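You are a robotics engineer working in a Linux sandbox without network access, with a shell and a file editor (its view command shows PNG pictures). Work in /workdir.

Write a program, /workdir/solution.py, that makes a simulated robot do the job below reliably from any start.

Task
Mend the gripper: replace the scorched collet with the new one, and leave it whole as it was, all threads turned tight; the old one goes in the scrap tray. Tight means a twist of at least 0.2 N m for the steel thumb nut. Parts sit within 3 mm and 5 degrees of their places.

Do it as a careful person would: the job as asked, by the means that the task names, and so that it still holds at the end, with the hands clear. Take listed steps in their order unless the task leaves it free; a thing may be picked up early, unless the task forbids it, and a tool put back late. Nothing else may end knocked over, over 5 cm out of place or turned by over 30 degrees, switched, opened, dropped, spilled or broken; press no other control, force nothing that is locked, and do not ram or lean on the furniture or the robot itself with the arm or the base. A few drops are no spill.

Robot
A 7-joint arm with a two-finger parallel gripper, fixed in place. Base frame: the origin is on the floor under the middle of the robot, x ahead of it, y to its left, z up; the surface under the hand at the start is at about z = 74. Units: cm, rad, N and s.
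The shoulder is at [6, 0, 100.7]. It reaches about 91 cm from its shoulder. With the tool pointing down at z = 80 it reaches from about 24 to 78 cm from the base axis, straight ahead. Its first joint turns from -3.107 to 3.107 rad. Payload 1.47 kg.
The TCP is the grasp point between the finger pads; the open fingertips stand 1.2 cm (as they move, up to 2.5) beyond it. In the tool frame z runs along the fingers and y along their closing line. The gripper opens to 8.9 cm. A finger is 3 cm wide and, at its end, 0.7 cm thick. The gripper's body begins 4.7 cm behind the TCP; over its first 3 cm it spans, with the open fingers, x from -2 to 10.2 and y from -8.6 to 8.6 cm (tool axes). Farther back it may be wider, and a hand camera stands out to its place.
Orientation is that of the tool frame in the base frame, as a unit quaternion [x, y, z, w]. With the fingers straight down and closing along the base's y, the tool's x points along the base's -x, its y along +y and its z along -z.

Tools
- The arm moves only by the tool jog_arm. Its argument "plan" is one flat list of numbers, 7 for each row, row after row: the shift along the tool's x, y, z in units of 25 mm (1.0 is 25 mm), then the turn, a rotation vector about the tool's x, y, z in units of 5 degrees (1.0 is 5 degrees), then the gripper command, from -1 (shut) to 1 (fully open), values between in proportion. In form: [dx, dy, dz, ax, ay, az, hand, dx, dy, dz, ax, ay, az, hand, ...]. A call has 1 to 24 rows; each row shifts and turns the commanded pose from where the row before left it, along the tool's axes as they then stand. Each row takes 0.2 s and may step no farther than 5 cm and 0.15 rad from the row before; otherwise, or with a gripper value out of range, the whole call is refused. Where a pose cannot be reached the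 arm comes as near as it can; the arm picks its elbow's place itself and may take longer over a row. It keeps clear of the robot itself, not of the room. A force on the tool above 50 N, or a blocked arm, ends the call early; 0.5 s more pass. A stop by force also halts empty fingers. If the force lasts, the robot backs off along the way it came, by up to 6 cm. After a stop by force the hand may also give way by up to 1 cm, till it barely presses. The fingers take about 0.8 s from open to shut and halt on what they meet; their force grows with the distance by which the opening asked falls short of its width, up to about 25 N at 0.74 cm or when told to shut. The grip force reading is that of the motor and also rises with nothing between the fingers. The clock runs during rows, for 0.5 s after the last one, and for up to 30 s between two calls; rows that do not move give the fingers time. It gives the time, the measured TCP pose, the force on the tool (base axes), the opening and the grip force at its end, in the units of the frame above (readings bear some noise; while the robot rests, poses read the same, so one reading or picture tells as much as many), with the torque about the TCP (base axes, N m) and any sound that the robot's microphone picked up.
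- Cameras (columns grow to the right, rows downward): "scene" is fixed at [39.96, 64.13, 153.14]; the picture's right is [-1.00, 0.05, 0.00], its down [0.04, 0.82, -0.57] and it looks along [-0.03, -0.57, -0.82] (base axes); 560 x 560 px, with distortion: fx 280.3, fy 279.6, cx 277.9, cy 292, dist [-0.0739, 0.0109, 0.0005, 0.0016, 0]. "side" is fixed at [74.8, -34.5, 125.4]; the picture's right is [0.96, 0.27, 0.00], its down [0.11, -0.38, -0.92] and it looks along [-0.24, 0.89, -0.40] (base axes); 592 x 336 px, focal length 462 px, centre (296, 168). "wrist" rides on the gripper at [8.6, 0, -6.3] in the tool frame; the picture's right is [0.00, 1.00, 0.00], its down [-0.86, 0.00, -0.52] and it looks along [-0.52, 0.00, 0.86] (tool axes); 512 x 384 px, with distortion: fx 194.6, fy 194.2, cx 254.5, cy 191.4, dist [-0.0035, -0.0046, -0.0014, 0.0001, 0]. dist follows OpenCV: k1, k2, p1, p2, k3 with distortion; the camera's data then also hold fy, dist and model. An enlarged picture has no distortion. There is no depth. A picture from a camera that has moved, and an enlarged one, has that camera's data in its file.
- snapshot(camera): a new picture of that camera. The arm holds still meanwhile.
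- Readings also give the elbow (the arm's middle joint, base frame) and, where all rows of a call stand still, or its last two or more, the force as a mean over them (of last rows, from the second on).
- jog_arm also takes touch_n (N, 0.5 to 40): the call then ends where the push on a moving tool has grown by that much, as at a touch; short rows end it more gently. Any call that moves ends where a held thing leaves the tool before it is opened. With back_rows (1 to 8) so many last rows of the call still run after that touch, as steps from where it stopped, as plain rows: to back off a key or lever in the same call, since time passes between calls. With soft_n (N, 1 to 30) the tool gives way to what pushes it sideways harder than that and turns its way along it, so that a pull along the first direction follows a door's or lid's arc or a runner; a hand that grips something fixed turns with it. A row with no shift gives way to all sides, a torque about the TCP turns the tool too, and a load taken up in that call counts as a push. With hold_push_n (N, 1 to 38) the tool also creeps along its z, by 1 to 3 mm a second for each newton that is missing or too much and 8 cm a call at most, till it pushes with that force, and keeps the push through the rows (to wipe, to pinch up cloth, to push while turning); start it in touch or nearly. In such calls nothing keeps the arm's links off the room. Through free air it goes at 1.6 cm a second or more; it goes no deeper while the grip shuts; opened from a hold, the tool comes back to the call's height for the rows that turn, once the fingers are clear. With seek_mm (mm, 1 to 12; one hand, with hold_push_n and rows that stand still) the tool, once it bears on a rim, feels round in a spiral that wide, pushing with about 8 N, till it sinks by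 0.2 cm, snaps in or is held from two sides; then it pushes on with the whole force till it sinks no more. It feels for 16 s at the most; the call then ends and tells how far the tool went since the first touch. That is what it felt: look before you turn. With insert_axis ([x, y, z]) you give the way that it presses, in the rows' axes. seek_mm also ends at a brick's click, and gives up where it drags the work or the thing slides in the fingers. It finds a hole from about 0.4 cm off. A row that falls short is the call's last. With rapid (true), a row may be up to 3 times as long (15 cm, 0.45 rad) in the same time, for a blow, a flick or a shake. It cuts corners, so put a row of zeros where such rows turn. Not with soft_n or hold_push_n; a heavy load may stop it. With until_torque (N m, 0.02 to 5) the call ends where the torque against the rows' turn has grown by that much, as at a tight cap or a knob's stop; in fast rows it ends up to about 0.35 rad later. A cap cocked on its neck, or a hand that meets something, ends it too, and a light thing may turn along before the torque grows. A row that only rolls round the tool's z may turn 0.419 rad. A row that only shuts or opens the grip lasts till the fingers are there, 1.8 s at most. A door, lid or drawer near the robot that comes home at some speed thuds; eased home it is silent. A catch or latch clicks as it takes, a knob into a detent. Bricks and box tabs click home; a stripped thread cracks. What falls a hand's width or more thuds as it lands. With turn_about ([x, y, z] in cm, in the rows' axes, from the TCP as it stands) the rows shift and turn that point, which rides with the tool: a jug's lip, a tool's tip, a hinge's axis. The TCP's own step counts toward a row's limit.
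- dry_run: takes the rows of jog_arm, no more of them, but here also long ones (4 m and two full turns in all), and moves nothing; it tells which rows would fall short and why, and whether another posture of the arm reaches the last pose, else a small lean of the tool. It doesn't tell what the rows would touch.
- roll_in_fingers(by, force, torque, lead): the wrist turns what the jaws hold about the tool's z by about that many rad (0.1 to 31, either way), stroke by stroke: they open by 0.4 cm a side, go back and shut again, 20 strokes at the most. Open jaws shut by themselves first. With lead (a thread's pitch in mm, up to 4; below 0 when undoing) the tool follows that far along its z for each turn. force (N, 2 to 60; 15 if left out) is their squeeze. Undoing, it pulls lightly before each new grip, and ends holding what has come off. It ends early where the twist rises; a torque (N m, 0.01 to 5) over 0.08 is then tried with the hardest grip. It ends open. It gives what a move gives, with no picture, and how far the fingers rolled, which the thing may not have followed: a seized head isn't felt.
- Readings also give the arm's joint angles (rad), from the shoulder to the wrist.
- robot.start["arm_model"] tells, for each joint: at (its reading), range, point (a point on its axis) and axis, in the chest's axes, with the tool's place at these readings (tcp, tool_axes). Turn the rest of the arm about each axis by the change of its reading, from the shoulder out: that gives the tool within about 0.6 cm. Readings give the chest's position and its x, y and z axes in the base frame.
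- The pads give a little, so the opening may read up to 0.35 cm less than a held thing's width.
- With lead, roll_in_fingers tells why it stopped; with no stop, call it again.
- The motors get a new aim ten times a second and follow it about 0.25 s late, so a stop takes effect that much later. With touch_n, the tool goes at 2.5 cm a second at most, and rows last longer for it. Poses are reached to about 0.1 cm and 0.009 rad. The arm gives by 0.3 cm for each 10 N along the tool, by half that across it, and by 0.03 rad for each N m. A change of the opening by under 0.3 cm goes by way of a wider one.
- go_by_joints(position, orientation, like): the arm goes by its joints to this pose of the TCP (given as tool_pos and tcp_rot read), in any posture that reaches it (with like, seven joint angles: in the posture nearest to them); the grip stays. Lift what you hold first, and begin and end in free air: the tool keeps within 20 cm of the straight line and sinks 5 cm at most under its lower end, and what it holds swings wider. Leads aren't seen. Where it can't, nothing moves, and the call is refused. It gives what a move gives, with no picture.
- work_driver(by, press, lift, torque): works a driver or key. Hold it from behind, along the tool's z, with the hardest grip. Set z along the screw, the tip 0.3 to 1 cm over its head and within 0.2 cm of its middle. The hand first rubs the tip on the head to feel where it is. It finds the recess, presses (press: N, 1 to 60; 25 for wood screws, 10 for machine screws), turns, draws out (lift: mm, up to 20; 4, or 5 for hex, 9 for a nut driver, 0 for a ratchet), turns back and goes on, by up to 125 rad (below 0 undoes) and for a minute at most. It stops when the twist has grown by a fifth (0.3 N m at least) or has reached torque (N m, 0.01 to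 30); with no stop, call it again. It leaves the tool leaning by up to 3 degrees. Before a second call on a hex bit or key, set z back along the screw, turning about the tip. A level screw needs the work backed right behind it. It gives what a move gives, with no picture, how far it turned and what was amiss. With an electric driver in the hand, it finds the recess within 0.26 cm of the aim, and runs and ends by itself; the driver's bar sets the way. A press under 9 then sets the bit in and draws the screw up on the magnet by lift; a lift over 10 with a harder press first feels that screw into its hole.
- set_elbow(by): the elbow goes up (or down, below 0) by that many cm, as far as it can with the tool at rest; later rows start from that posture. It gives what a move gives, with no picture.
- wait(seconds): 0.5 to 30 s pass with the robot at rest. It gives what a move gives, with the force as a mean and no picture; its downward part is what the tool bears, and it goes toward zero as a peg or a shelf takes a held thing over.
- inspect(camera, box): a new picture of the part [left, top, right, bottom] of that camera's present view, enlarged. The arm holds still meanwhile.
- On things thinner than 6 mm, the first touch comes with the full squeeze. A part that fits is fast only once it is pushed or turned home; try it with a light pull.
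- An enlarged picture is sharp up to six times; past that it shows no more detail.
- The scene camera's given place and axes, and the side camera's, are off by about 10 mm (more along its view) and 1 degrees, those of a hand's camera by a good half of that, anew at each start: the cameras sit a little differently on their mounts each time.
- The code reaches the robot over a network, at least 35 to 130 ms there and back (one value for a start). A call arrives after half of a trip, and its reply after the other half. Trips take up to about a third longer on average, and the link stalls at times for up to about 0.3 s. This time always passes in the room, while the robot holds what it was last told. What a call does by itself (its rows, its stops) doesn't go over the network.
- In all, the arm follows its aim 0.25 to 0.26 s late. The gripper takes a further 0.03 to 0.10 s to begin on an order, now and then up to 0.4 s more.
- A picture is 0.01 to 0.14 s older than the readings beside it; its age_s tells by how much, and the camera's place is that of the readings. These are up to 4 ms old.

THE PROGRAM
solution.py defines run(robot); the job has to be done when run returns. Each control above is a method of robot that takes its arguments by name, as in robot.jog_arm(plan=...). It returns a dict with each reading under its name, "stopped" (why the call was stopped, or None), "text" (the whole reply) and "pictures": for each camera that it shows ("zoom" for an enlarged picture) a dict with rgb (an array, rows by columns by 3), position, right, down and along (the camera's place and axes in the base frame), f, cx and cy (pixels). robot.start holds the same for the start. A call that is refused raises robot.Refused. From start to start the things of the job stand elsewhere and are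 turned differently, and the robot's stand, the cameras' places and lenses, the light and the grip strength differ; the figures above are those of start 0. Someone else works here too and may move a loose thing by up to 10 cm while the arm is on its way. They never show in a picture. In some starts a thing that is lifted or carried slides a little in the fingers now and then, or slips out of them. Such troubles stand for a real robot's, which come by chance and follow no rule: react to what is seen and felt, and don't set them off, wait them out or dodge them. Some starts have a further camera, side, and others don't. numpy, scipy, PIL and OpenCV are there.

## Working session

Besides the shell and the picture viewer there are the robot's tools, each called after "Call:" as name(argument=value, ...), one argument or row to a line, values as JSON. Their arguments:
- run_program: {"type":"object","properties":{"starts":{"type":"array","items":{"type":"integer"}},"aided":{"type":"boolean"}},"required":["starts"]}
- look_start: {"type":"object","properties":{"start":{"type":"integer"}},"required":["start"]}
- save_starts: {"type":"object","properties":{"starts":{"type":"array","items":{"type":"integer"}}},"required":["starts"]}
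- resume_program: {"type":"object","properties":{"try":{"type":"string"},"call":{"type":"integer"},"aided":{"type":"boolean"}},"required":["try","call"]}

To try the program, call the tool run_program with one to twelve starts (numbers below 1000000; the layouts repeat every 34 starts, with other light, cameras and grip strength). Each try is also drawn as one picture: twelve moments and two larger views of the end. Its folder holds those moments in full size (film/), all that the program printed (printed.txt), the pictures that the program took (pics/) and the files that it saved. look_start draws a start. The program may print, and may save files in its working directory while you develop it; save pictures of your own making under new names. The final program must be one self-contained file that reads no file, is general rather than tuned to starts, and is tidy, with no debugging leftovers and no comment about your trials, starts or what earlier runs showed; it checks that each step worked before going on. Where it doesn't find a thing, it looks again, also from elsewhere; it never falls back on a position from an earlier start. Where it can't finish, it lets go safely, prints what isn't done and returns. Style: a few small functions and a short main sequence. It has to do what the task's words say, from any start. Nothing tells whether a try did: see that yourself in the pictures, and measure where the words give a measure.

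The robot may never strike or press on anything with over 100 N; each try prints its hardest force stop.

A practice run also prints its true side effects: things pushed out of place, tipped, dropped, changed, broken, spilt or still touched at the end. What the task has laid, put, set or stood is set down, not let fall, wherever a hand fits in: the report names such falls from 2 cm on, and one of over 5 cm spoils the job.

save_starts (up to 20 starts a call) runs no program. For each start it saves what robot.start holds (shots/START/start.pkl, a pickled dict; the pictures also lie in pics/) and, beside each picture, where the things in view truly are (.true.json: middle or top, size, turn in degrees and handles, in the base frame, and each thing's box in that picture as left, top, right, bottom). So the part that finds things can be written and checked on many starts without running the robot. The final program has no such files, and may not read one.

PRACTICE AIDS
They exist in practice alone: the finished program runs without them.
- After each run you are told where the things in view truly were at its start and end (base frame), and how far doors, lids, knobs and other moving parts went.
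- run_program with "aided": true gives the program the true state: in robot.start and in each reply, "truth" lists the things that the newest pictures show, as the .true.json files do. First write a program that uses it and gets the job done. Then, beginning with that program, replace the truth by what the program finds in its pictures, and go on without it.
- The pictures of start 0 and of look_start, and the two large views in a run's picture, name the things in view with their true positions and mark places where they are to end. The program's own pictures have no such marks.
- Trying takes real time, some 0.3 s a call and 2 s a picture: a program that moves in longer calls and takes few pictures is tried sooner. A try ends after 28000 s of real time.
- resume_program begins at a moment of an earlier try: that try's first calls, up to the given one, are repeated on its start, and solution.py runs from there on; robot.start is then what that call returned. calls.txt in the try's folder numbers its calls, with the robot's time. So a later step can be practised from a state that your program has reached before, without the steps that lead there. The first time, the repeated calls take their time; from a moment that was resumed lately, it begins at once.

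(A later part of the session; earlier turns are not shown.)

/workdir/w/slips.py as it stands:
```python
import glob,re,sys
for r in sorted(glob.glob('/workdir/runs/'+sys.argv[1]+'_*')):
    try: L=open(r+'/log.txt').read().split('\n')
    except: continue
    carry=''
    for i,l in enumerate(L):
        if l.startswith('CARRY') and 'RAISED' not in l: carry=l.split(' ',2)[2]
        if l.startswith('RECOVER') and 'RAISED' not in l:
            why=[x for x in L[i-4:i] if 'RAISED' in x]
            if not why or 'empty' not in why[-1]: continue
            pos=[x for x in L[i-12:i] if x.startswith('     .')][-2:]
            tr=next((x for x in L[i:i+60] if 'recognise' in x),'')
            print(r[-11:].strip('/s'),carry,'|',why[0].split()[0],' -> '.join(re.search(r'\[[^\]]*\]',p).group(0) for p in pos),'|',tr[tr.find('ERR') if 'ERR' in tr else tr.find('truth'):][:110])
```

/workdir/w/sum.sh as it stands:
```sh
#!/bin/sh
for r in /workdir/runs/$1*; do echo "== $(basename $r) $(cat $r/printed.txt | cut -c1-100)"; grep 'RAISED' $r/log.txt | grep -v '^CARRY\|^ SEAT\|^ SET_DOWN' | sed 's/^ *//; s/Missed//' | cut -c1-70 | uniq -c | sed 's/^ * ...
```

```bash
cd /workdir && w/sum.sh 026; python3 w/slips.py 026; grep -h "STROKE\|stroke" runs/026_start113/log.txt | tail -16 | cut -c1-120; awk '/^TIGHTEN_NUTS/{p=1} p' runs/026_start113/log.txt | cut -c1-200 | tail -90
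```

```text
== 026_start102 
 seats 7 gauges 7 maxq3 q3 1.485 reach 0
2.40 2.40 2.36 2.40 0.27 1.58 0.68 0.29 1.59 0.22 1.59 0.27 1.59 0.31 1.59 0.29 1.58 0.35 1.59 
== 026_start103 
1 HAUL RAISED ('the fingers are empty');9 TAKE RAISED ('the fingers are empty'); seats 8 gauges 8 maxq3 q3 1.463 reach 0
2.40 2.40 2.39 2.40 0.32 1.59 0.90 0.03 1.58 0.06 1.59 0.36 1.59 0.26 1.58 0.03 1.59 0.29 1.58 
== 026_start104 
1 TAKE RAISED ('the fingers are empty'); seats 7 gauges 7 maxq3 q3 1.246 reach 0
2.40 2.40 2.39 2.39 0.16 1.58 0.36 1.59 0.18 1.59 0.24 1.59 0.20 1.58 0.24 1.59 
== 026_start105 
 seats 7 gauges 7 maxq3 q3 2.386 reach 0
2.40 2.40 2.40 2.40 0.34 1.59 1.01 0.35 1.59 0.12 1.59 0.35 1.59 0.07 1.59 0.34 1.59 0.09 1.59 
== 026_start106 
 seats 7 gauges 7 maxq3 q3 1.407 reach 0
2.40 2.41 2.40 2.39 0.32 1.59 0.82 0.32 1.58 0.28 1.59 0.32 1.59 0.11 1.59 0.03 1.59 0.16 1.59 
== 026_start107 
1 TAKE RAISED ('the stripper plate is no longer there'); seats 7 gauges 7 maxq3 q3 2.375 reach 0
2.40 2.40 2.40 2.39 0.32 1.58 0.21 1.59 0.35 1.58 0.05 1.58 0.37 1.59 0.04 1.59 
== 026_start108 
 seats 7 gauges 7 maxq3 q3 1.063 reach 0
2.40 2.40 2.39 2.40 0.35 1.59 0.47 1.59 0.00 1.59 0.00 1.60 0.49 1.59 0.01 1.60 
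== 026_start109 
1 RELEASE RAISED ("the arm doesn't get there");1 FEEL RAISED ("the arm doesn't get there");1 TAKE RAISED ('the fingers are empty'); seats 7 gauges 7 maxq3 q3 2.234 reach 4
2.40 2.40 2.40 2.40 0.27 1.59 0.53 1.59 0.28 1.58 0.47 1.60 0.28 1.58 0.00 1.60 
== 026_start110 
3 HAUL RAISED ('the fingers are empty'); seats 8 gauges 7 maxq3 q3 2.37 reach 0
2.40 2.40 2.40 2.40 0.01 1.60 0.25 1.59 0.03 1.59 0.03 1.60 0.53 1.59 0.09 1.59 
== 026_start111 
 seats 7 gauges 7 maxq3 q3 1.435 reach 0
2.40 2.40 2.40 2.40 0.35 1.58 0.64 0.40 1.59 0.18 1.60 0.45 1.59 0.26 1.59 0.43 1.60 0.31 1.59 
== 026_start112 
1 TAKE RAISED ('the fingers are empty'); seats 7 gauges 7 maxq3 q3 1.213 reach 0
2.39 2.40 2.39 2.40 0.33 1.59 0.88 0.44 1.59 0.54 1.60 0.44 1.60 0.14 1.59 0.45 1.59 0.18 1.59 
== 026_start113 
1 TAKE RAISED ('the fingers are empty'); seats 7 gauges 7 maxq3 q3 2.063 reach 0
2.40 2.40 2.40 2.40 0.34 1.59 0.76 0.34 1.59 0.26 1.59 0.35 1.59 0.04 1.60 0.36 1.59 0.03 1.60 
26_start103 spacer seat | HAUL [ 50.54 -23.6   89.81] -> [ 60.39 -23.84  89.54] | truth [([60.6, -6.2, 82.0], -90.0, 0)] (0.0s)
26_start103 spacer seat | TAKE [ 60.4  -23.71  83.8 ] -> [ 60.5  -23.73  83.79] | truth [([60.6, -6.2, 82.0], -90.0, 0)] (0.0s)
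26_start103 spacer seat | TAKE [ 60.47 -23.68  83.68] -> [ 60.51 -23.69  83.7 ] | truth [([60.6, -6.2, 82.0], -90.0, 0)] (0.0s)
26_start103 spacer seat | TAKE [ 60.53 -23.66  83.76] -> [ 60.52 -23.74  83.85] | truth [([60.6, -6.2, 82.0], -90.0, 0)] (0.0s)
26_start103 spacer seat | TAKE [ 60.55 -23.78  83.71] -> [ 60.5  -23.78  83.79] | truth [([60.6, -6.2, 82.0], -90.0, 0)] (0.0s)
26_start103 spacer seat | TAKE [ 60.56 -23.75  83.76] -> [ 60.52 -23.81  83.76] | truth [([60.6, -6.2, 82.0], -90.0, 0)] (0.0s)
26_start103 spacer seat | TAKE [ 60.58 -23.7   83.8 ] -> [ 60.5  -23.7   83.77] | truth [([60.6, -6.2, 82.0], -90.0, 0)] (0.0s)
26_start103 spacer seat | TAKE [ 60.4  -23.83  83.81] -> [ 60.51 -23.72  83.83] | truth [([60.6, -6.2, 82.0], -90.0, 0)] (0.0s)
26_start103 spacer seat | TAKE [ 60.42 -23.84  83.71] -> [ 60.47 -23.81  83.81] | truth [([60.6, -6.2, 82.0], -90.0, 0)] (0.0s)
26_start103 spacer seat | TAKE [ 60.34 -23.91  83.72] -> [ 60.51 -23.9   83.71] | truth [([60.6, -6.2, 82.0], -90.0, 0)] (0.0s)
26_start104 spacer seat | TAKE [39.81 34.68 76.8 ] -> [39.81 34.66 76.8 ] | truth [([57.7, 34.9, 82.0], -45.0, 0), ([41.8, 28.4, 75.0], -155.0, 0)] (0.0s)
26_start109 thumb nut seat | TAKE [ 50.06 -43.5   76.7 ] -> [ 50.06 -43.5   76.7 ] | truth [([60.5, -11.2, 84.6], -178.0, 0), ([44.9, -39.5, 74.7], 158.0, 0)] (0.0s)
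26_start110 spacer park | HAUL [ 50.43 -21.26  89.82] -> [ 50.44 -21.29  82.21] | truth [([43.5, -32.0, 75.0], -40.0, 0)] (0.0s)
26_start110 keeper plate park | HAUL [ 50.57 -30.07  81.17] -> [ 49.38 -28.61  81.31] | truth [] (0.3s)
26_start110 spacer seat | HAUL [ 31.96 -32.01  82.25] -> [ 43.26 -26.86  82.16] | truth [([41.9, -36.2, 74.7], -131.0, 90), ([43.5, -32.0, 75.0], -40.0, 0)] (0.0s)
26_start112 spacer seat | TAKE [51.24 14.5  76.87] -> [51.25 14.5  76.88] | truth [([49.7, 7.9, 75.0], 18.0, 0), ([26.5, 35.9, 75.0], -120.0, 0)] (0.0s)
26_start113 new collet seat | TAKE [22.39 33.49 77.67] -> [22.39 33.48 77.67] | truth [([29.7, 40.2, 76.0], 28.0, 0)] (0.0s)
   stroke thumb nut 2.4 0.11 -> 2.40 z 86.52 (0.0s)
   stroke thumb nut 2.4 0.11 -> 0.34 z 86.61 (0.0s)
   stroke thumb nut 1.6 0.11 -> 1.59 z 86.49 (0.0s)
   stroke thumb nut 2.4 0.11 -> 0.76 z 86.47 (0.0s)
   stroke thumb nut 2.4 0.11 -> 0.34 z 86.53 (0.0s)
   stroke thumb nut 1.6 0.11 -> 1.59 z 86.52 (0.0s)
   stroke thumb nut 2.4 0.11 -> 0.26 z 86.47 (0.0s)
   stroke thumb nut 1.6 0.11 -> 1.59 z 86.53 (0.0s)
   stroke thumb nut 2.4 0.11 -> 0.35 z 86.52 (0.0s)
   stroke thumb nut 1.6 0.11 -> 1.59 z 86.54 (0.0s)
   stroke thumb nut 2.4 0.11 -> 0.04 z 86.53 (0.0s)
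   stroke thumb nut 1.6 0.11 -> 1.60 z 86.56 (0.0s)
   stroke thumb nut 2.4 0.11 -> 0.36 z 86.65 (0.0s)
   stroke thumb nut 1.6 0.11 -> 1.59 z 86.36 (0.0s)
   stroke thumb nut 2.4 0.11 -> 0.03 z 86.54 (0.0s)
   stroke thumb nut 1.6 0.11 -> 1.60 z 86.52 (0.0s)
     . 1378.2 [63.12 29.48 86.56][-18.8   0.    0.2] aim [ 0.03  0.01 -0.03] F [0.6, -0.6, -0.2] Tz 0.0 w 2.64 27.6 q3 -0.094 q5 0.07 q7 0.766 ez 120.08 
   stroke thumb nut 1.6 0.11 -> 1.60 z 86.56 (0.0s)
     . 1379.4 [63.12 29.48 86.56][-18.8   0.    0.2] aim [ 0.03  0.01 -0.03] F [0.2, -0.4, 0.6] Tz -0.02 w 4.08 0.1 q3 -0.094 q5 0.07 q7 0.766 ez 120.08 
tighten thumb nut -> 1.00 (0.1s)
     . 1380.4 [63.16 29.4  89.95][-18.8  -0.1   0.2] aim [-0.01  0.09  0.05] F [0.2, 0.5, 0.7] Tz 0.01 w 4.08 0.1 q3 -0.096 q5 0.065 q7 0.768 ez 120.7 
     . 1385.0 [50.67 42.11 90.17][111.8  -0.1  -0.2] aim [ 0.03 -0.18 -0.17] F [-0.5, -0.1, -0.7] Tz 0.0 w 4.08 0.0 q3 0.365 q5 -0.213 q7 -1.068 ez 122.66 
     . 1386.4 [50.62 41.94 88.52][111.8  -0.1  -0.2] aim [ 0.08 -0.01  0.01] F [1.4, 0.4, 0.5] Tz 0.01 w 4.08 0.0 q3 0.361 q5 -0.22 q7 -1.065 ez 122.4 
     . 1387.4 [50.7  41.95 88.61][112.2   0.    0. ] aim [ 0.   -0.02 -0.08] F [0.3, 0.0, 0.2] Tz -0.01 w 4.08 0.0 q3 0.361 q5 -0.222 q7 -1.07 ez 122.4 
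   settle [50.7  41.93 88.53][111.9   0.   -0. ] 0.08 -> off [-0.    0.02  0.08] (0.0s)
     . 1389.7 [50.64 41.91 86.69][112.   0.   0.] aim [ 0.06  0.02 -0.06] F [-0.9, 0.0, -0.4] Tz 0.01 w 4.08 0.0 q3 0.356 q5 -0.23 q7 -1.065 ez 122.06 
   feel 86.63366260784638 0.3 -> True z 86.69 (0.0s)
     . 1390.7 [50.64 41.92 86.7 ][112.2   0.    0. ] aim [ 0.06  0.01 -0.07] F [0.4, -0.4, -0.1] Tz -0.04 w 4.08 0.0 q3 0.356 q5 -0.23 q7 -1.065 ez 122.04 
     . 1391.7 [50.73 41.85 86.59][112.   0.   0.] aim [-0.03  0.08 -0.06] F [0.3, 0.0, 0.8] Tz 0.02 w 4.08 0.0 q3 0.356 q5 -0.23 q7 -1.065 ez 121.85 
   settle [50.7  41.93 86.53][111.9   0.   -0. ] 0.1 -> off [ 0.03 -0.08  0.06] (0.0s)
     . 1393.1 [50.72 41.9  86.7 ][112.2  -0.1   0.1] aim [-0.02  0.03 -0.17] F [-0.2, 0.3, 3.1] Tz 0.03 w 2.69 28.1 q3 0.356 q5 -0.23 q7 -1.066 ez 122.04 
     . 1395.3 [50.71 41.89 86.65][91.1 -0.2 -0. ] aim [0. 0. 0.] F [0.0, 0.8, -0.8] Tz 0.09 w 2.6 27.6 q3 0.293 q5 -0.188 q7 -0.724 ez 122.04 {'stopped': 'stopped in row 6: the torque grew by the amou
   stroke thumb nut 2.4 0.11 -> 0.36 z 86.65 (0.0s)
     . 1396.5 [50.71 41.89 86.65][91.1 -0.2 -0. ] aim [0. 0. 0.] F [-1.6, 0.4, 0.8] Tz -0.03 w 4.12 0.1 q3 0.293 q5 -0.188 q7 -0.724 ez 122.04 
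     . 1397.5 [50.6  42.   86.56][88.9 -0.2 -0.1] aim [ 0.1  -0.07 -0.03] F [0.4, -0.3, -0.4] Tz -0.02 w 4.12 0.0 q3 0.286 q5 -0.185 q7 -0.686 ez 122.0 
     . 1398.6 [50.72 41.96 86.46][88.9  0.3  0.2] aim [-0.02 -0.03  0.07] F [-0.4, 0.0, 0.3] Tz 0.03 w 4.12 0.1 q3 0.284 q5 -0.187 q7 -0.688 ez 121.97 
   settle [50.7  41.93 86.53][89.  0. -0.] 0.1 -> off [ 0.02  0.03 -0.07] (0.0s)
     . 1400.0 [50.69 41.96 86.48][89.   0.3  0.2] aim [ 0.01 -0.03  0.05] F [-0.6, 0.7, 0.3] Tz -0.05 w 2.64 27.9 q3 0.286 q5 -0.187 q7 -0.688 ez 121.97 
     . 1403.8 [50.71 41.93 86.36][-2.1  0.1 -0. ] aim [-0.01 -0.    0.17] F [-1.7, 0.4, -0.5] Tz 0.26 w 2.64 28.2 q3 0.012 q5 -0.007 q7 0.792 ez 122.56 
   stroke thumb nut 1.6 0.11 -> 1.59 z 86.36 (0.0s)
     . 1405.0 [50.74 41.94 86.6 ][-2.6 -0.  -0.2] aim [-0.04 -0.01 -0.07] F [-0.6, -0.9, -0.4] Tz -0.03 w 4.13 0.0 q3 0.01 q5 -0.009 q7 0.805 ez 122.56 
tighten thumb nut -> 1.00 (0.1s)
     . 1406.6 [50.85 41.89 90.13][-2.6  0.1 -0.2] aim [-0.15  0.04 -0.13] F [-1.3, -1.0, -0.7] Tz -0.01 w 4.13 0.1 q3 0.01 q5 -0.009 q7 0.801 ez 123.14 
     . 1411.2 [63.18 29.41 89.92][96.   0.1 -0.1] aim [-0.03  0.08  0.08] F [-0.7, 0.7, 0.0] Tz -0.01 w 4.13 0.2 q3 0.26 q5 -0.176 q7 -1.107 ez 120.19 
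     . 1412.6 [63.11 29.48 88.52][96.1  0.1 -0.1] aim [0.04 0.01 0.01] F [-0.5, 0.2, 0.3] Tz 0.04 w 4.13 0.1 q3 0.26 q5 -0.182 q7 -1.101 ez 120.57 
   settle [63.15 29.49 88.53][96.  0. -0.] 0.08 -> off [-0.04 -0.01 -0.01] (0.0s)
     . 1414.8 [63.23 29.4  86.64][96.   0.1 -0.1] aim [-0.08  0.09 -0.01] F [-0.2, -0.4, 0.5] Tz -0.01 w 4.13 0.1 q3 0.257 q5 -0.187 q7 -1.1 ez 119.58 
   feel 86.63366260784638 0.3 -> True z 86.64 (0.0s)
     . 1415.8 [63.24 29.4  86.67][96.   0.1 -0.1] aim [-0.09  0.09 -0.04] F [0.5, 0.5, 0.0] Tz -0.01 w 4.13 0.0 q3 0.257 q5 -0.187 q7 -1.1 ez 119.58 
     . 1416.8 [63.23 29.38 86.55][96.   0.1 -0.1] aim [-0.08  0.11 -0.02] F [0.6, 0.6, 0.0] Tz 0.03 w 4.13 0.0 q3 0.257 q5 -0.187 q7 -1.1 ez 119.58 
     . 1417.9 [63.09 29.38 86.53][96.1  0.1 -0.1] aim [0.06 0.11 0.  ] F [-1.3, -0.1, 0.5] Tz 0.04 w 4.13 0.1 q3 0.257 q5 -0.187 q7 -1.098 ez 119.83 
     . 1418.9 [63.15 29.46 86.54][96.   0.1 -0.1] aim [ 0.    0.03 -0.01] F [0.1, -0.3, 0.0] Tz -0.02 w 4.13 0.1 q3 0.257 q5 -0.187 q7 -1.098 ez 119.78 
   settle [63.15 29.49 86.53][96.  0. -0.] 0.1 -> off [-0.   -0.03  0.01] (0.0s)
     . 1420.3 [63.15 29.45 86.54][96.   0.1 -0.1] aim [ 0.    0.04 -0.01] F [1.6, 1.1, -0.9] Tz -0.06 w 2.6 28.6 q3 0.257 q5 -0.187 q7 -1.098 ez 119.78 
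     . 1421.5 [63.15 29.53 86.54][94.1  0.1 -0.1] aim [0. 0. 0.] F [0.6, 1.4, 0.6] Tz 0.0 w 2.66 27.6 q3 0.251 q5 -0.182 q7 -1.066 ez 119.69 {'stopped': 'stopped in row 3: the torque grew by the amoun
   stroke thumb nut 2.4 0.11 -> 0.03 z 86.54 (0.0s)
     . 1422.7 [63.17 29.48 86.54][94.1  0.   0. ] aim [-0.02  0.05  0.  ] F [0.0, 0.1, 0.3] Tz 0.01 w 4.09 0.1 q3 0.251 q5 -0.182 q7 -1.068 ez 119.69 
     . 1423.7 [63.15 29.4  86.5 ][72.8 -0.1  0.1] aim [0.   0.09 0.03] F [0.0, -0.3, -0.5] Tz -0.02 w 4.09 0.0 q3 0.187 q5 -0.133 q7 -0.721 ez 119.77 
   settle [63.15 29.49 86.53][73.1  0.  -0. ] 0.1 -> off [-0.   -0.09 -0.03] (0.0s)
     . 1425.1 [63.14 29.41 86.53][72.8 -0.1  0.1] aim [0.01 0.08 0.  ] F [-0.8, 1.5, -0.5] Tz 0.01 w 2.65 28.0 q3 0.187 q5 -0.133 q7 -0.723 ez 119.74 
     . 1428.9 [63.23 29.44 86.52][-18.5   0.1   0.1] aim [-0.08  0.05  0.01] F [0.3, 2.7, -1.9] Tz -0.03 w 2.65 27.8 q3 -0.094 q5 0.07 q7 0.757 ez 120.03 
   stroke thumb nut 1.6 0.11 -> 1.60 z 86.52 (0.0s)
     . 1430.2 [63.24 29.37 86.59][-18.6   0.1  -0. ] aim [-0.09  0.12 -0.06] F [0.0, 0.4, 0.0] Tz 0.03 w 4.07 0.0 q3 -0.094 q5 0.07 q7 0.761 ez 120.03 
tighten thumb nut -> 1.00 (0.1s)
CHECK 1430.2
     . 1431.7 [63.14 29.46 89.77][-18.6   0.1  -0. ] aim [0.01 0.03 0.23] F [0.1, -0.6, 0.7] Tz 0.03 w 4.07 0.0 q3 -0.096 q5 0.066 q7 0.764 ez 120.63 
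     . 1435.7 [49.21 32.18 91.  ][ 36.6 -30.8   0.2] aim [0.03 0.02 0.  ] F [-0.2, -0.5, 0.1] Tz 0.01 w 4.07 0.0 q3 0.065 q5 -0.003 q7 0.003 ez 129.88 
   shot 47 [156, 71, 347, 214]
   candidates new collet [55.65 36.98 83.8 ][135.   0.   0.] 0.2 0.1 -> ['0.96 [55.51 36.98 83.8 ]', '-1.00 [55.94 36.98 83.8 ]', '-1.00 [55.94 36.98 83.8 ]'] (0.0s)
     fit   <lambda>   -> [-0.049, -0.096, -0.004, 0.0, 0.0, 0.0] 0.97 (0.0s)
  recognise new collet [55.65 36.98 83.8 ][135.   0.   0.] 0.2 -> 0.97 [55.62 37.01 83.8 ][135.   0.   0.] ERR [-0.08  0.01 -0.  ] yaw 24.0 tilt 0 (0.0s)
  at_home new collet -> True (0.1s)
     . 1437.3 [50.45 31.11 91.05][ 34.9 -30.9   0.1] aim [-0.07  0.01 -0.05] F [0.9, 0.2, 0.6] Tz 0.02 w 4.07 0.1 q3 0.051 q5 -0.007 q7 0.005 ez 129.41 
   shot 48 [20, 0, 481, 345]
   candidates stripper plate [56.93 35.71 83.8 ][135.   0.   0.] 0.2 0.1 -> ['0.80 [56.93 35.71 83.8 ]', '-1.00 [57.21 35.71 83.8 ]', '-1.00 [57.21 35.71 83.8 ]'] (0.2s)
     fit   <lambda>   -> [0.0, -0.158, -0.017, 0.005, 0.0, 0.0] 0.93 (0.0s)
  recognise stripper plate [56.93 35.71 83.8 ][135.   0.   0.] 0.2 -> 0.80 [57.04 35.82 83.79][135.1   0.    0. ] ERR [ 0.04  0.12 -0.01] yaw -45.0 tilt 0 (0.2s)
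  at_home stripper plate -> True (0.3s)
     . 1439.5 [44.77 36.48 91.08][ 43.  -31.    0.2] aim [ 0.1  -0.02 -0.08] F [-0.3, -0.5, 0.2] Tz -0.01 w 4.07 0.0 q3 0.126 q5 -0.017 q7 0.016 ez 130.08 
   shot 49 [147, 60, 356, 217]
   candidates thumb nut [50.7  41.93 85.25][-94.3   0.    0. ] 0.2 0.1 -> ['0.86 [50.8  41.92 85.25]', '-1.00 [50.52 42.14 85.25]', '-1.00 [50.52 42.14 85.25]'] (0.0s)
     fit   <lambda>   -> [0.006, -0.103, 0.005, 0.0, 0.0, 0.0] 1.00 (0.0s)
  recognise thumb nut [50.7  41.93 85.25][-94.3   0.    0. ] 0.2 -> 0.86 [50.7  41.92 85.26][-94.3   0.    0. ] ERR [-0.    0.02  0.03] yaw -163.0 tilt 0 (0.0s)
  at_home thumb nut -> True (0.1s)
     . 1441.9 [55.75 25.85 90.92][ 27.3 -30.8   0.2] aim [ 0.29 -0.03  0.08] F [0.2, 0.1, -0.4] Tz 0.0 w 4.07 0.1 q3 0.007 q5 0.005 q7 -0.005 ez 129.46 
   shot 50 [147, 56, 358, 214]
   candidates thumb nut [63.15 29.49 85.25][-110.2    0.     0. ] 0.2 0.1 -> ['0.85 [63.12 29.39 85.25]', '-1.00 [63.03 29.74 85.25]', '-1.00 [63.03 29.74 85.25]'] (0.0s)
     fit   <lambda>   -> [-0.081, -0.026, 0.002, 0.0, 0.0, 0.0] 1.00 (0.0s)
  recognise thumb nut [63.15 29.49 85.25][-110.2    0.     0. ] 0.2 -> 0.87 [63.12 29.48 85.26][-110.2    0.     0. ] ERR [ 0.02 -0.02  0.03] yaw -130.0 tilt 0 (0.0s)
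  at_home thumb nut -> True (0.1s)
 FIND 1441.9 scorched collet
     . 1444.8 [41.47 48.2  90.67][ 53.3 -30.7  -0.1] aim [ 0.06 -0.24  0.33] F [0.2, -0.1, 0.2] Tz 0.01 w 4.07 0.1 q3 0.169 q5 -0.154 q7 0.124 ez 127.95 
   shot 51 [180, 101, 327, 211]
   candidates scorched collet [46.29 54.39 78.37][53.4  0.   0. ] 2.0 0.1 -> ['0.92 [46.29 54.39 78.37]', '0.16 [45.76 53.17 78.37]', '0.08 [47.6  52.8  78.37]'] (0.0s)
     fit   <lambda>   -> [0.036, -0.012, -0.002, 0.0, 0.0, 0.0] 0.91 (0.0s)
     fit   <lambda>   -> [0.125, 0.012, 0.0, 0.0, 0.0, 0.0] 0.62 (0.0s)
  recognise scorched collet [46.29 54.39 78.37][53.4  0.   0. ] -> 0.90 [46.33 54.41 78.37][53.4  0.   0. ] ERR [ 0.03  0.01 -0.03] yaw -127.0 tilt 0 (0.0s)
WITHDRAW 1444.8
 LET_GO 1444.8
     . 1446.0 [41.46 48.19 90.67][ 53.3 -30.7  -0.1] aim [ 0.07 -0.23  0.33] F [0.6, 0.4, 0.9] Tz 0.01 w 4.07 0.0 q3 0.169 q5 -0.154 q7 0.124 ez 127.95 
     . 1447.1 [41.39 48.09 90.45][ 53.3 -30.7  -0.1] aim [ 0.14 -0.13  0.22] F [-0.1, -0.5, 0.3] Tz 0.02 w 4.07 0.1 q3 0.168 q5 -0.155 q7 0.126 ez 127.95 
   feel 90.67 0.5 -> True z 90.45 (0.0s)
  UNWIND 1447.1 0.9363727832812989
     . 1447.9 [41.51 48.03 90.33][ 53.3 -30.7  -0.1] aim [ 0.02 -0.07  0.12] F [0.1, -0.7, 0.2] Tz 0.03 w 4.07 0.0 q3 0.169 q5 -0.154 q7 0.124 ez 127.99 
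     . 1449.7 [ 36.79  41.95 104.15][53.  -0.1  0.2] aim [ 0.03 -0.07 -0.15] F [1.0, 0.6, -0.2] Tz 0.01 w 4.07 0.1 q3 0.243 q5 -0.031 q7 0.035 ez 128.84 
     . 1450.7 [ 36.84  41.82 104.01][53.5 -0.1  0.2] aim [0. 0. 0.] F [0.2, 0.4, 0.0] Tz -0.02 w 4.07 0.0 q3 0.241 q5 -0.031 q7 0.024 ez 129.04 
```

View /workdir/runs/026_start113/film.png

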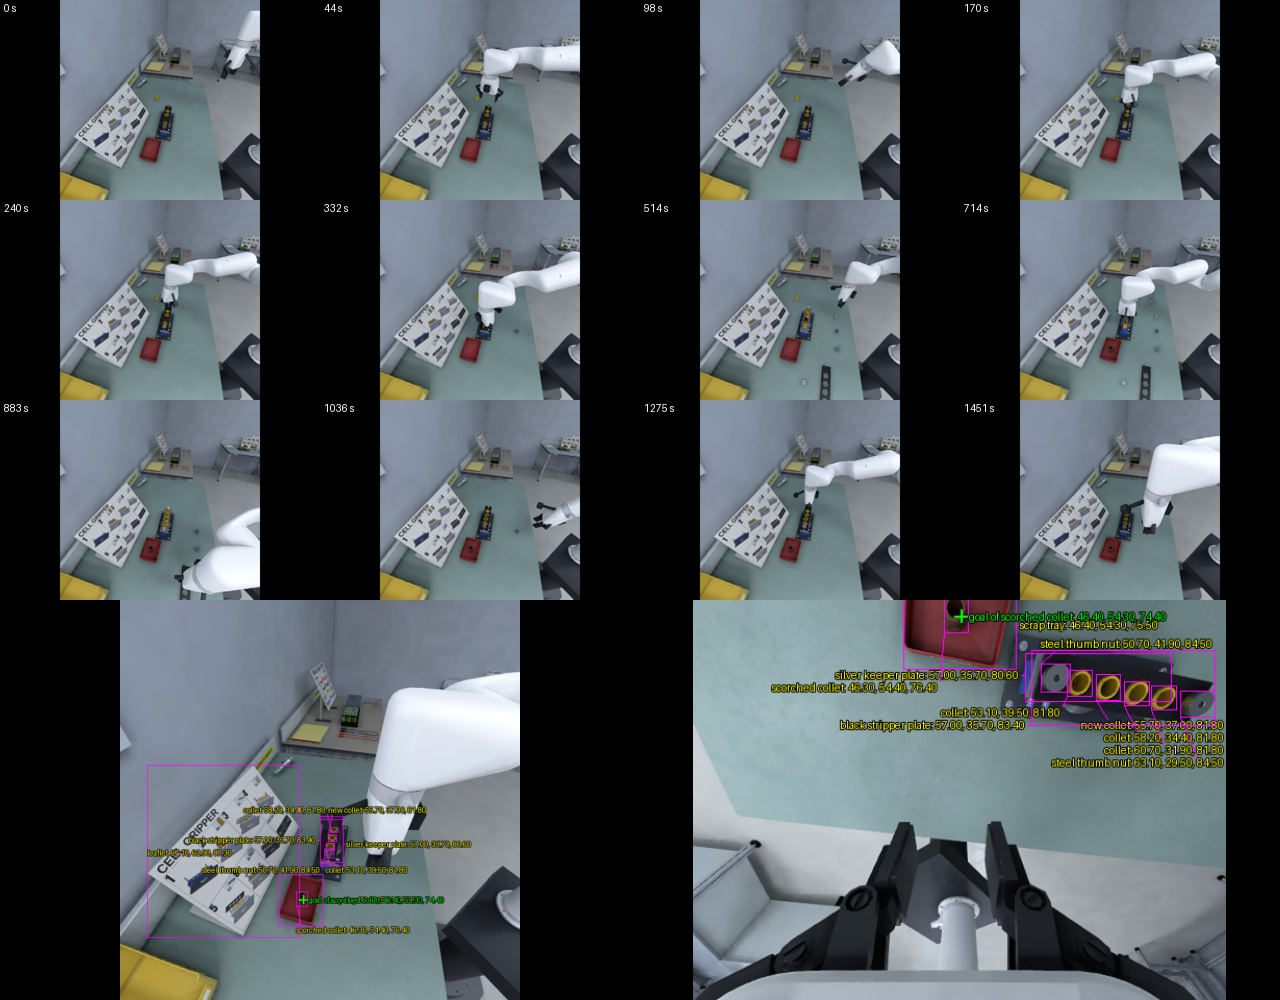

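```bash
cd /workdir && n=$(grep -n "HAUL RAISED" runs/026_start103/log.txt | head -1 | cut -d: -f1); sed -n "$((n-8)),$((n+50))p" runs/026_start103/log.txt | cut -c1-230; echo ......; n=$(grep -n "TAKE RAISED" runs/026_start103/log.txt | tail -1 | cut -d: -f1); sed -n "$((n-3)),$((n+60))p" runs/026_start103/log.txt | grep -v '^     \.' | cut -c1-230
```

```text
     . 714.3 [41.49 -5.91 81.37][-9.8 -0.1  0. ] aim [ 0.05 -0.04  0.06] F [0.2, 0.8, 0.8] Tz 0.03 w 1.59 28.0 q3 -0.49 q5 -0.075 q7 0.061 ez 130.13 
   feel 81.42931807140396 0.4 -> True z 81.37 (0.0s)
 SEAT 714.3
  HAUL 714.3 [ 60.5  -23.8   83.02][-90.   0.   0.]
     . 715.1 [41.45 -5.9  82.14][-9.8 -0.1 -0.1] aim [ 0.09 -0.05  0.08] F [0.4, 0.3, 0.4] Tz -0.02 w 1.59 28.2 q3 -0.485 q5 -0.094 q7 0.073 ez 130.44 
     . 718.3 [ 50.66 -23.7   82.34][-90.2   0.1  -0.1] aim [-0.16 -0.1  -0.12] F [-0.2, -0.2, 0.4] Tz -0.03 w 1.59 27.2 q3 -0.674 q5 0.349 q7 0.838 ez 126.0 
     . 719.7 [ 50.54 -23.6   89.81][-90.    0.1  -0.2] aim [-0.04 -0.2  -0.08] F [-0.1, 0.3, 0.1] Tz 0.01 w 1.59 27.6 q3 -0.74 q5 0.208 q7 0.934 ez 127.93 
     . 721.8 [ 60.39 -23.84  89.54][-90.    0.1  -0.1] aim [0. 0. 0.] F [0.0, -0.3, -0.4] Tz 0.0 w 0.0 23.0 q3 -0.632 q5 0.363 q7 0.934 ez 123.44 {'stopped': 'stopped in row 6: the held thing left the tool; the commanded pose is n
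  HAUL RAISED Missed('the fingers are empty')
 SEAT RAISED Missed('the fingers are empty')
RECOVER 721.8 spacer
 LET_GO 721.8
     . 722.8 [ 60.38 -23.84  89.55][-90.    0.1  -0.1] aim [ 0.01  0.   -0.01] F [0.8, 0.1, 0.1] Tz 0.01 w 0.0 22.9 q3 -0.632 q5 0.363 q7 0.934 ez 123.39 
     . 724.1 [ 60.38 -23.84  89.55][-90.    0.1  -0.1] aim [ 0.01  0.   -0.01] F [0.8, 0.0, 0.3] Tz 0.04 w 1.39 0.1 q3 -0.632 q5 0.363 q7 0.934 ez 123.39 
     . 725.1 [ 60.34 -23.82  90.01][-90.    0.1  -0.1] aim [ 0.05 -0.02 -0.01] F [0.8, 0.4, -0.1] Tz 0.02 w 1.39 0.2 q3 -0.634 q5 0.358 q7 0.935 ez 123.12 
   feel 90.0 0.5 -> True z 90.01 (0.0s)
     . 728.4 [ 53.2  -20.66  91.03][-23.5 -30.8  -0. ] aim [-0.04  0.06 -0.03] F [-0.4, -0.1, -0.7] Tz -0.01 w 1.39 0.1 q3 -0.686 q5 -0.051 q7 0.037 ez 130.26 
   shot 31 [173, 91, 342, 217]
   candidates spacer [ 60.5  -23.8   83.02][-90.   0.   0.] 0.2 0.1 -> ['0.40 [ 60.4  -23.6   83.02]', '-1.00 [ 60.3  -23.6   83.02]', '-1.00 [ 60.3  -23.6   83.02]'] (0.0s)
     fit   <lambda>   -> [0.001, -0.014, -0.0, 0.0, 0.0, 0.0] 0.55 (0.0s)
  recognise spacer [ 60.5  -23.8   83.02][-90.   0.   0.] 0.2 -> 0.41 [ 60.38 -23.6   83.02][-90.   0.   0.] truth [([60.6, -6.2, 82.0], -90.0, 0)] (0.0s)
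  at_home spacer 0.33 -> True (0.1s)
 TAKE 728.4 spacer
  grasps spacer -> [ 60.5  -23.8   83.82][-90.   0.  -0.] polar [-0.41 59.47 83.82 -1.16  0.   -0.  ] room 3.3 (0.0s)
     . 729.7 [ 53.21 -20.66  91.03][-23.5 -30.8  -0. ] aim [-0.05  0.06 -0.03] F [-0.2, -0.5, -0.7] Tz 0.03 w 3.01 0.1 q3 -0.686 q5 -0.051 q7 0.037 ez 130.26 
     . 732.6 [ 60.46 -23.84  89.98][-90.2  -0.1  -0.1] aim [0.04 0.04 0.02] F [0.6, 0.0, -0.6] Tz 0.01 w 3.01 0.2 q3 -0.611 q5 0.34 q7 0.951 ez 123.3 
     . 735.0 [ 60.43 -23.81  86.43][-90.2  -0.2  -0.1] aim [ 0.07  0.01 -0.01] F [0.3, 0.1, -0.1] Tz 0.03 w 3.01 0.0 q3 -0.588 q5 0.367 q7 0.934 ez 122.34 
   settle [ 60.5  -23.8   86.42][-90.   0.  -0.] 0.08 -> off [-0.07 -0.01  0.01] (0.0s)
     . 737.6 [ 60.4  -23.71  83.8 ][-90.2  -0.2  -0.1] aim [ 0.1  -0.09  0.02] F [0.2, -0.5, 0.8] Tz 0.01 w 3.01 0.0 q3 -0.571 q5 0.389 q7 0.922 ez 121.71 
   feel 83.82313684008493 0.3 -> True z 83.80 (0.0s)
     . 738.9 [ 60.5  -23.73  83.79][-90.2  -0.2   0.1] aim [-0.   -0.07  0.03] F [2.7, -1.3, 0.1] Tz 0.0 w 0.58 27.7 q3 -0.569 q5 0.391 q7 0.92 ez 121.71 
 TAKE RAISED Missed('the fingers are empty')
RECOVER 738.9 spacer
 LET_GO 738.9
     . 740.1 [ 60.37 -23.68  83.81][-90.2   0.2  -0.2] aim [ 0.13 -0.12  0.01] F [-0.4, -0.3, 0.2] Tz 0.02 w 1.97 0.1 q3 -0.567 q5 0.393 q7 0.916 ez 121.8 
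     . 743.4 [ 60.53 -23.78  90.08][-90.2   0.2  -0.2] aim [-0.03 -0.02 -0.08] F [0.1, 0.4, 0.3] Tz 0.04 w 1.97 0.2 q3 -0.627 q5 0.358 q7 0.942 ez 123.25 
   feel 90.0 0.5 -> True z 90.08 (0.0s)
     . 746.8 [ 53.08 -20.58  91.01][-23.6 -30.6  -0.2] aim [ 0.08 -0.02 -0.01] F [0.3, -0.2, 0.2] Tz 0.01 w 1.97 0.1 q3 -0.677 q5 -0.091 q7 0.075 ez 130.07 
   shot 32 [173, 89, 341, 215]
   candidates spacer [ 60.5  -23.8   83.02][-90.   0.   0.] 0.2 0.1 -> ['0.41 [ 60.5  -23.6   83.02]', '-1.00 [ 60.3  -23.6   83.02]', '-1.00 [ 60.3  -23.6   83.02]'] (0.0s)
     fit   <lambda>   -> [0.039, -0.046, 0.0, 0.0, 0.0, 0.0] 0.52 (0.0s)
  recognise spacer [ 60.5  -23.8   83.02][-90.   0.   0.] 0.2 -> 0.40 [ 60.45 -23.64  83.02][-90.   0.   0.] truth [([60.6, -6.2, 82.0], -90.0, 0)] (0.0s)
  at_home spacer 0.33 -> True (0.0s)
 TAKE 746.8 spacer
  grasps spacer -> [ 60.5  -23.8   83.82][-90.   0.  -0.] polar [-0.41 59.47 83.82 -1.16  0.   -0.  ] room 1.8 (0.0s)
     . 748.0 [ 53.07 -20.58  91.01][-23.9 -30.9   0.1] aim [ 0.09 -0.02 -0.01] F [-0.3, 0.3, -0.3] Tz 0.01 w 2.94 0.0 q3 -0.679 q5 -0.063 q7 0.052 ez 130.07 
     . 751.0 [ 60.5  -23.72  89.97][-90.2   0.2  -0.3] aim [-0.   -0.08  0.03] F [-0.5, -0.9, -0.9] Tz 0.01 w 2.94 0.0 q3 -0.597 q5 0.333 q7 0.956 ez 123.58 
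     . 753.4 [ 60.45 -23.76  86.42][-90.    0.1  -0.4] aim [ 0.05 -0.04  0.  ] F [0.2, -0.1, 0.8] Tz 0.0 w 2.94 0.1 q3 -0.606 q5 0.382 q7 0.923 ez 122.38 
   settle [ 60.5  -23.8   86.42][-90.   0.  -0.] 0.08 -> off [-0.05  0.04 -0.  ] (0.0s)
     . 755.9 [ 60.47 -23.68  83.68][-90.    0.1  -0.4] aim [ 0.03 -0.12  0.14] F [-0.6, 0.7, 0.4] Tz 0.01 w 2.94 0.1 q3 -0.586 q5 0.407 q7 0.909 ez 121.67 
   feel 83.82313684008493 0.3 -> True z 83.68 (0.0s)
     . 757.3 [ 60.51 -23.69  83.7 ][-90.    0.2  -0.3] aim [-0.01 -0.11  0.12] F [1.6, -0.7, 0.3] Tz 0.02 w 0.61 27.9 q3 -0.585 q5 0.407 q7 0.909 ez 121.67 
 TAKE RAISED Missed('the fingers are empty')
RECOVER 757.3 spacer
 LET_GO 757.3
     . 758.5 [ 60.51 -23.69  83.7 ][-90.    0.2  -0.3] aim [-0.01 -0.11  0.12] F [0.5, -0.3, 0.5] Tz -0.01 w 1.97 0.1 q3 -0.585 q5 0.407 q7 0.909 ez 121.67 
     . 761.8 [ 60.43 -23.86  90.05][-90.    0.1  -0.2] aim [ 0.07  0.06 -0.05] F [0.4, -0.2, -0.4] Tz 0.01 w 1.97 0.0 q3 -0.62 q5 0.347 q7 0.944 ez 123.36 
   feel 90.0 0.5 -> True z 90.05 (0.0s)
     . 765.2 [ 53.12 -20.67  91.08][-24.  -30.8   0.1] aim [ 0.04  0.07 -0.08] F [0.3, -0.1, 0.0] Tz -0.02 w 1.97 0.1 q3 -0.67 q5 -0.056 q7 0.045 ez 129.82 
......
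   feel 83.82313684008493 0.3 -> True z 83.72 (0.0s)
 TAKE RAISED Missed('the fingers are empty')
RECOVER 895.6 spacer
 LET_GO 895.6
   feel 90.0 0.5 -> True z 90.14 (0.0s)
   shot 40 [173, 90, 340, 215]
   candidates spacer [ 60.5  -23.8   83.02][-90.   0.   0.] 0.2 0.1 -> ['0.39 [ 60.5  -23.9   83.02]', '-1.00 [ 60.3  -23.6   83.02]', '-1.00 [ 60.3  -23.6   83.02]'] (0.0s)
     fit   <lambda>   -> [0.084, -0.068, -0.001, 0.0, 0.0, 0.0] 0.52 (0.0s)
  recognise spacer [ 60.5  -23.8   83.02][-90.   0.   0.] 0.2 -> 0.32 [ 60.43 -23.98  83.02][-90.   0.   0.] truth [([60.6, -6.2, 82.0], -90.0, 0)] (0.0s)
  at_home spacer 0.33 -> False (0.1s)
 FIND 903.5 spacer
   shot 41 [148, 59, 365, 222]
   candidates spacer [ 60.5  -23.8   87.12][-90.   0.   0.] 2.0 0.1 -> ['0.48 [ 59.6  -23.4   87.12]', '0.23 [ 58.5  -23.9   87.12]', '0.20 [ 60.8  -22.7   87.12]'] (0.0s)
     fit   <lambda>   -> [-0.124, -0.02, -0.0, 0.0, 0.0, 0.0] 0.52 (0.0s)
     fit   <lambda>   -> [0.111, 0.071, 0.001, 0.0, 0.0, 0.0] 0.38 (0.0s)
  recognise spacer [ 60.5  -23.8   87.12][-90.   0.   0.] -> 0.26 [ 59.58 -23.27  87.12][-90.   0.   0.] truth [([60.6, -6.2, 82.0], -90.0, 0)] (0.0s)
   candidates spacer LYING [ 60.5  -23.8   85.92][-90.   0.   0.] 2.0 0.1 -> ['0.52 [ 58.6  -23.5   85.92]', '0.43 [ 60.4  -23.7   85.92]', '0.34 [ 60.3  -22.3   85.92]'] (0.4s)
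  recognise spacer LYING [ 60.5  -23.8   85.92][-90.   0.   0.] -> 0.52 [ 58.6  -23.5   85.92][-91.3   0.    0. ] ERR [ -2.   -17.3    3.92] yaw -90.0 tilt 0 (0.4s)
   shot 42 [116, 63, 398, 274]
   candidates spacer [ 60.5  -23.8   83.02][-90.   0.   0.] 16 -> ['0.79 [ 51.2  -19.29  83.02]', '0.53 [56.8  -7.9  83.02]', '0.41 [ 60.5  -23.6   83.02]'] (0.1s)
   candidates spacer [ 60.5  -23.8   76.02][-90.   0.   0.] 16 -> ['0.98 [ 49.9  -18.69  76.02]', '0.47 [ 50.8  -19.59  76.02]', '0.42 [ 61.2  -24.    76.02]'] (0.1s)
   candidates spacer [ 60.5  -23.8   77.02][-90.   0.   0.] 16 -> ['0.97 [ 50.1  -18.79  77.02]', '0.47 [ 61.1  -23.9   77.02]', '0.47 [ 51.   -19.59  77.02]'] (0.1s)
   candidates spacer [ 60.5  -23.8   81.82][-90.   0.   0.] 16 -> ['0.94 [ 51.   -19.19  81.82]', '0.46 [ 60.6  -23.7   81.82]', '0.43 [ 51.8  -19.99  81.82]'] (0.1s)
   candidates spacer LYING [ 60.5  -23.8   81.82][-90.   0.   0.] 16 -> ['0.51 [ 58.9  -24.3   81.82]', '0.47 [57.4  -8.7  81.82]', '0.45 [ 62.   -24.1   81.82]'] (4.0s)
   candidates spacer LYING [ 60.5  -23.8   74.82][-90.   0.   0.] 16 -> ['0.49 [ 59.2  -24.8   74.82]', '0.45 [ 59.4  -13.8   74.82]', '0.45 [ 49.6  -18.79  74.82]'] (4.8s)
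   candidates spacer LYING [ 60.5  -23.8   75.82][-90.   0.   0.] 16 -> ['0.53 [ 59.2  -24.7   75.82]', '0.46 [ 50.1  -18.79  75.82]', '0.46 [ 59.3  -14.    75.82]'] (4.7s)
   candidates spacer LYING [ 60.5  -23.8   80.62][-90.   0.   0.] 16 -> ['0.53 [ 59.   -24.3   80.62]', '0.50 [57.4  -8.2  80.62]', '0.47 [ 62.2  -24.2   80.62]'] (4.7s)
  sightings spacer [ 60.5  -23.8   83.02][-90.   0.   0.]  -> ['[ 49.9  -18.69  76.02][-90.   0.   0.]', '[ 58.9  -24.3   81.82][-91.3   0.    0. ]', '[ 50.8  -19.59  76.02][-90.   0.   0.]', '[ 49.6  -18.79  74.82][-113.6    0.  
   shot 43 [196, 120, 315, 210]
   candidates spacer [ 49.9  -18.69  76.02][-90.   0.   0.] 2.0 0.1 -> ['0.95 [ 49.8  -18.69  76.02]', '0.21 [ 49.8  -20.39  76.02]', '0.14 [ 51.3  -19.69  76.02]'] (0.0s)
     fit   <lambda>   -> [0.04, -0.033, 0.0, 0.0, 0.0, 0.0] 0.73 (0.0s)
     fit   <lambda>   -> [-0.025, -0.012, -0.0, 0.0, 0.0, 0.0] 0.32 (0.0s)
  recognise spacer [ 49.9  -18.69  76.02][-90.   0.   0.] -> 0.90 [ 49.76 -18.73  76.02][-90.   0.   0.] ERR [-0.04 -0.03  0.02] yaw 39.0 tilt 180 (0.0s)
 TAKE 928.6 spacer
  grasps spacer -> [ 49.76 -18.73  76.82][-149.2    0.    -0. ] polar [-0.4  47.61 76.82 -2.2   0.   -0.  ] room 4.2 (0.3s)
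   settle [ 49.76 -18.73  79.42][-149.2    0.    -0. ] 0.08 -> off [-0.   -0.08  0.15] (0.0s)
   feel 76.82350641407803 0.3 -> True z 76.82 (0.0s)
   shot 44 [204, 226, 316, 310]
   candidates spacer [ 49.76 -18.73  76.02][-90.   0.   0.] 0.5 0.1 -> ['0.70 [ 49.76 -18.73  76.02]', '-1.00 [ 49.26 -18.23  76.02]', '-1.00 [ 49.26 -18.23  76.02]'] (0.0s)
     fit   <lambda>   -> [-0.018, 0.057, 0.016, 0.0, 0.0, 0.0] 0.93 (0.0s)
  recognise spacer [ 49.76 -18.73  76.02][-90.   0.   0.] 0.5 -> 0.68 [ 49.82 -18.72  76.04][-90.   0.   0.] ERR [ 0.02 -0.02  0.04] yaw 39.0 tilt 180 (0.0s)
   feel 81.40514819803573 0.4 -> True z 81.46 (0.0s)
 SEAT 948.4
  HAUL 948.4 [ 60.5  -23.8   83.02][-90.   0.   0.]
   shot 45 [204, 227, 315, 310]
```

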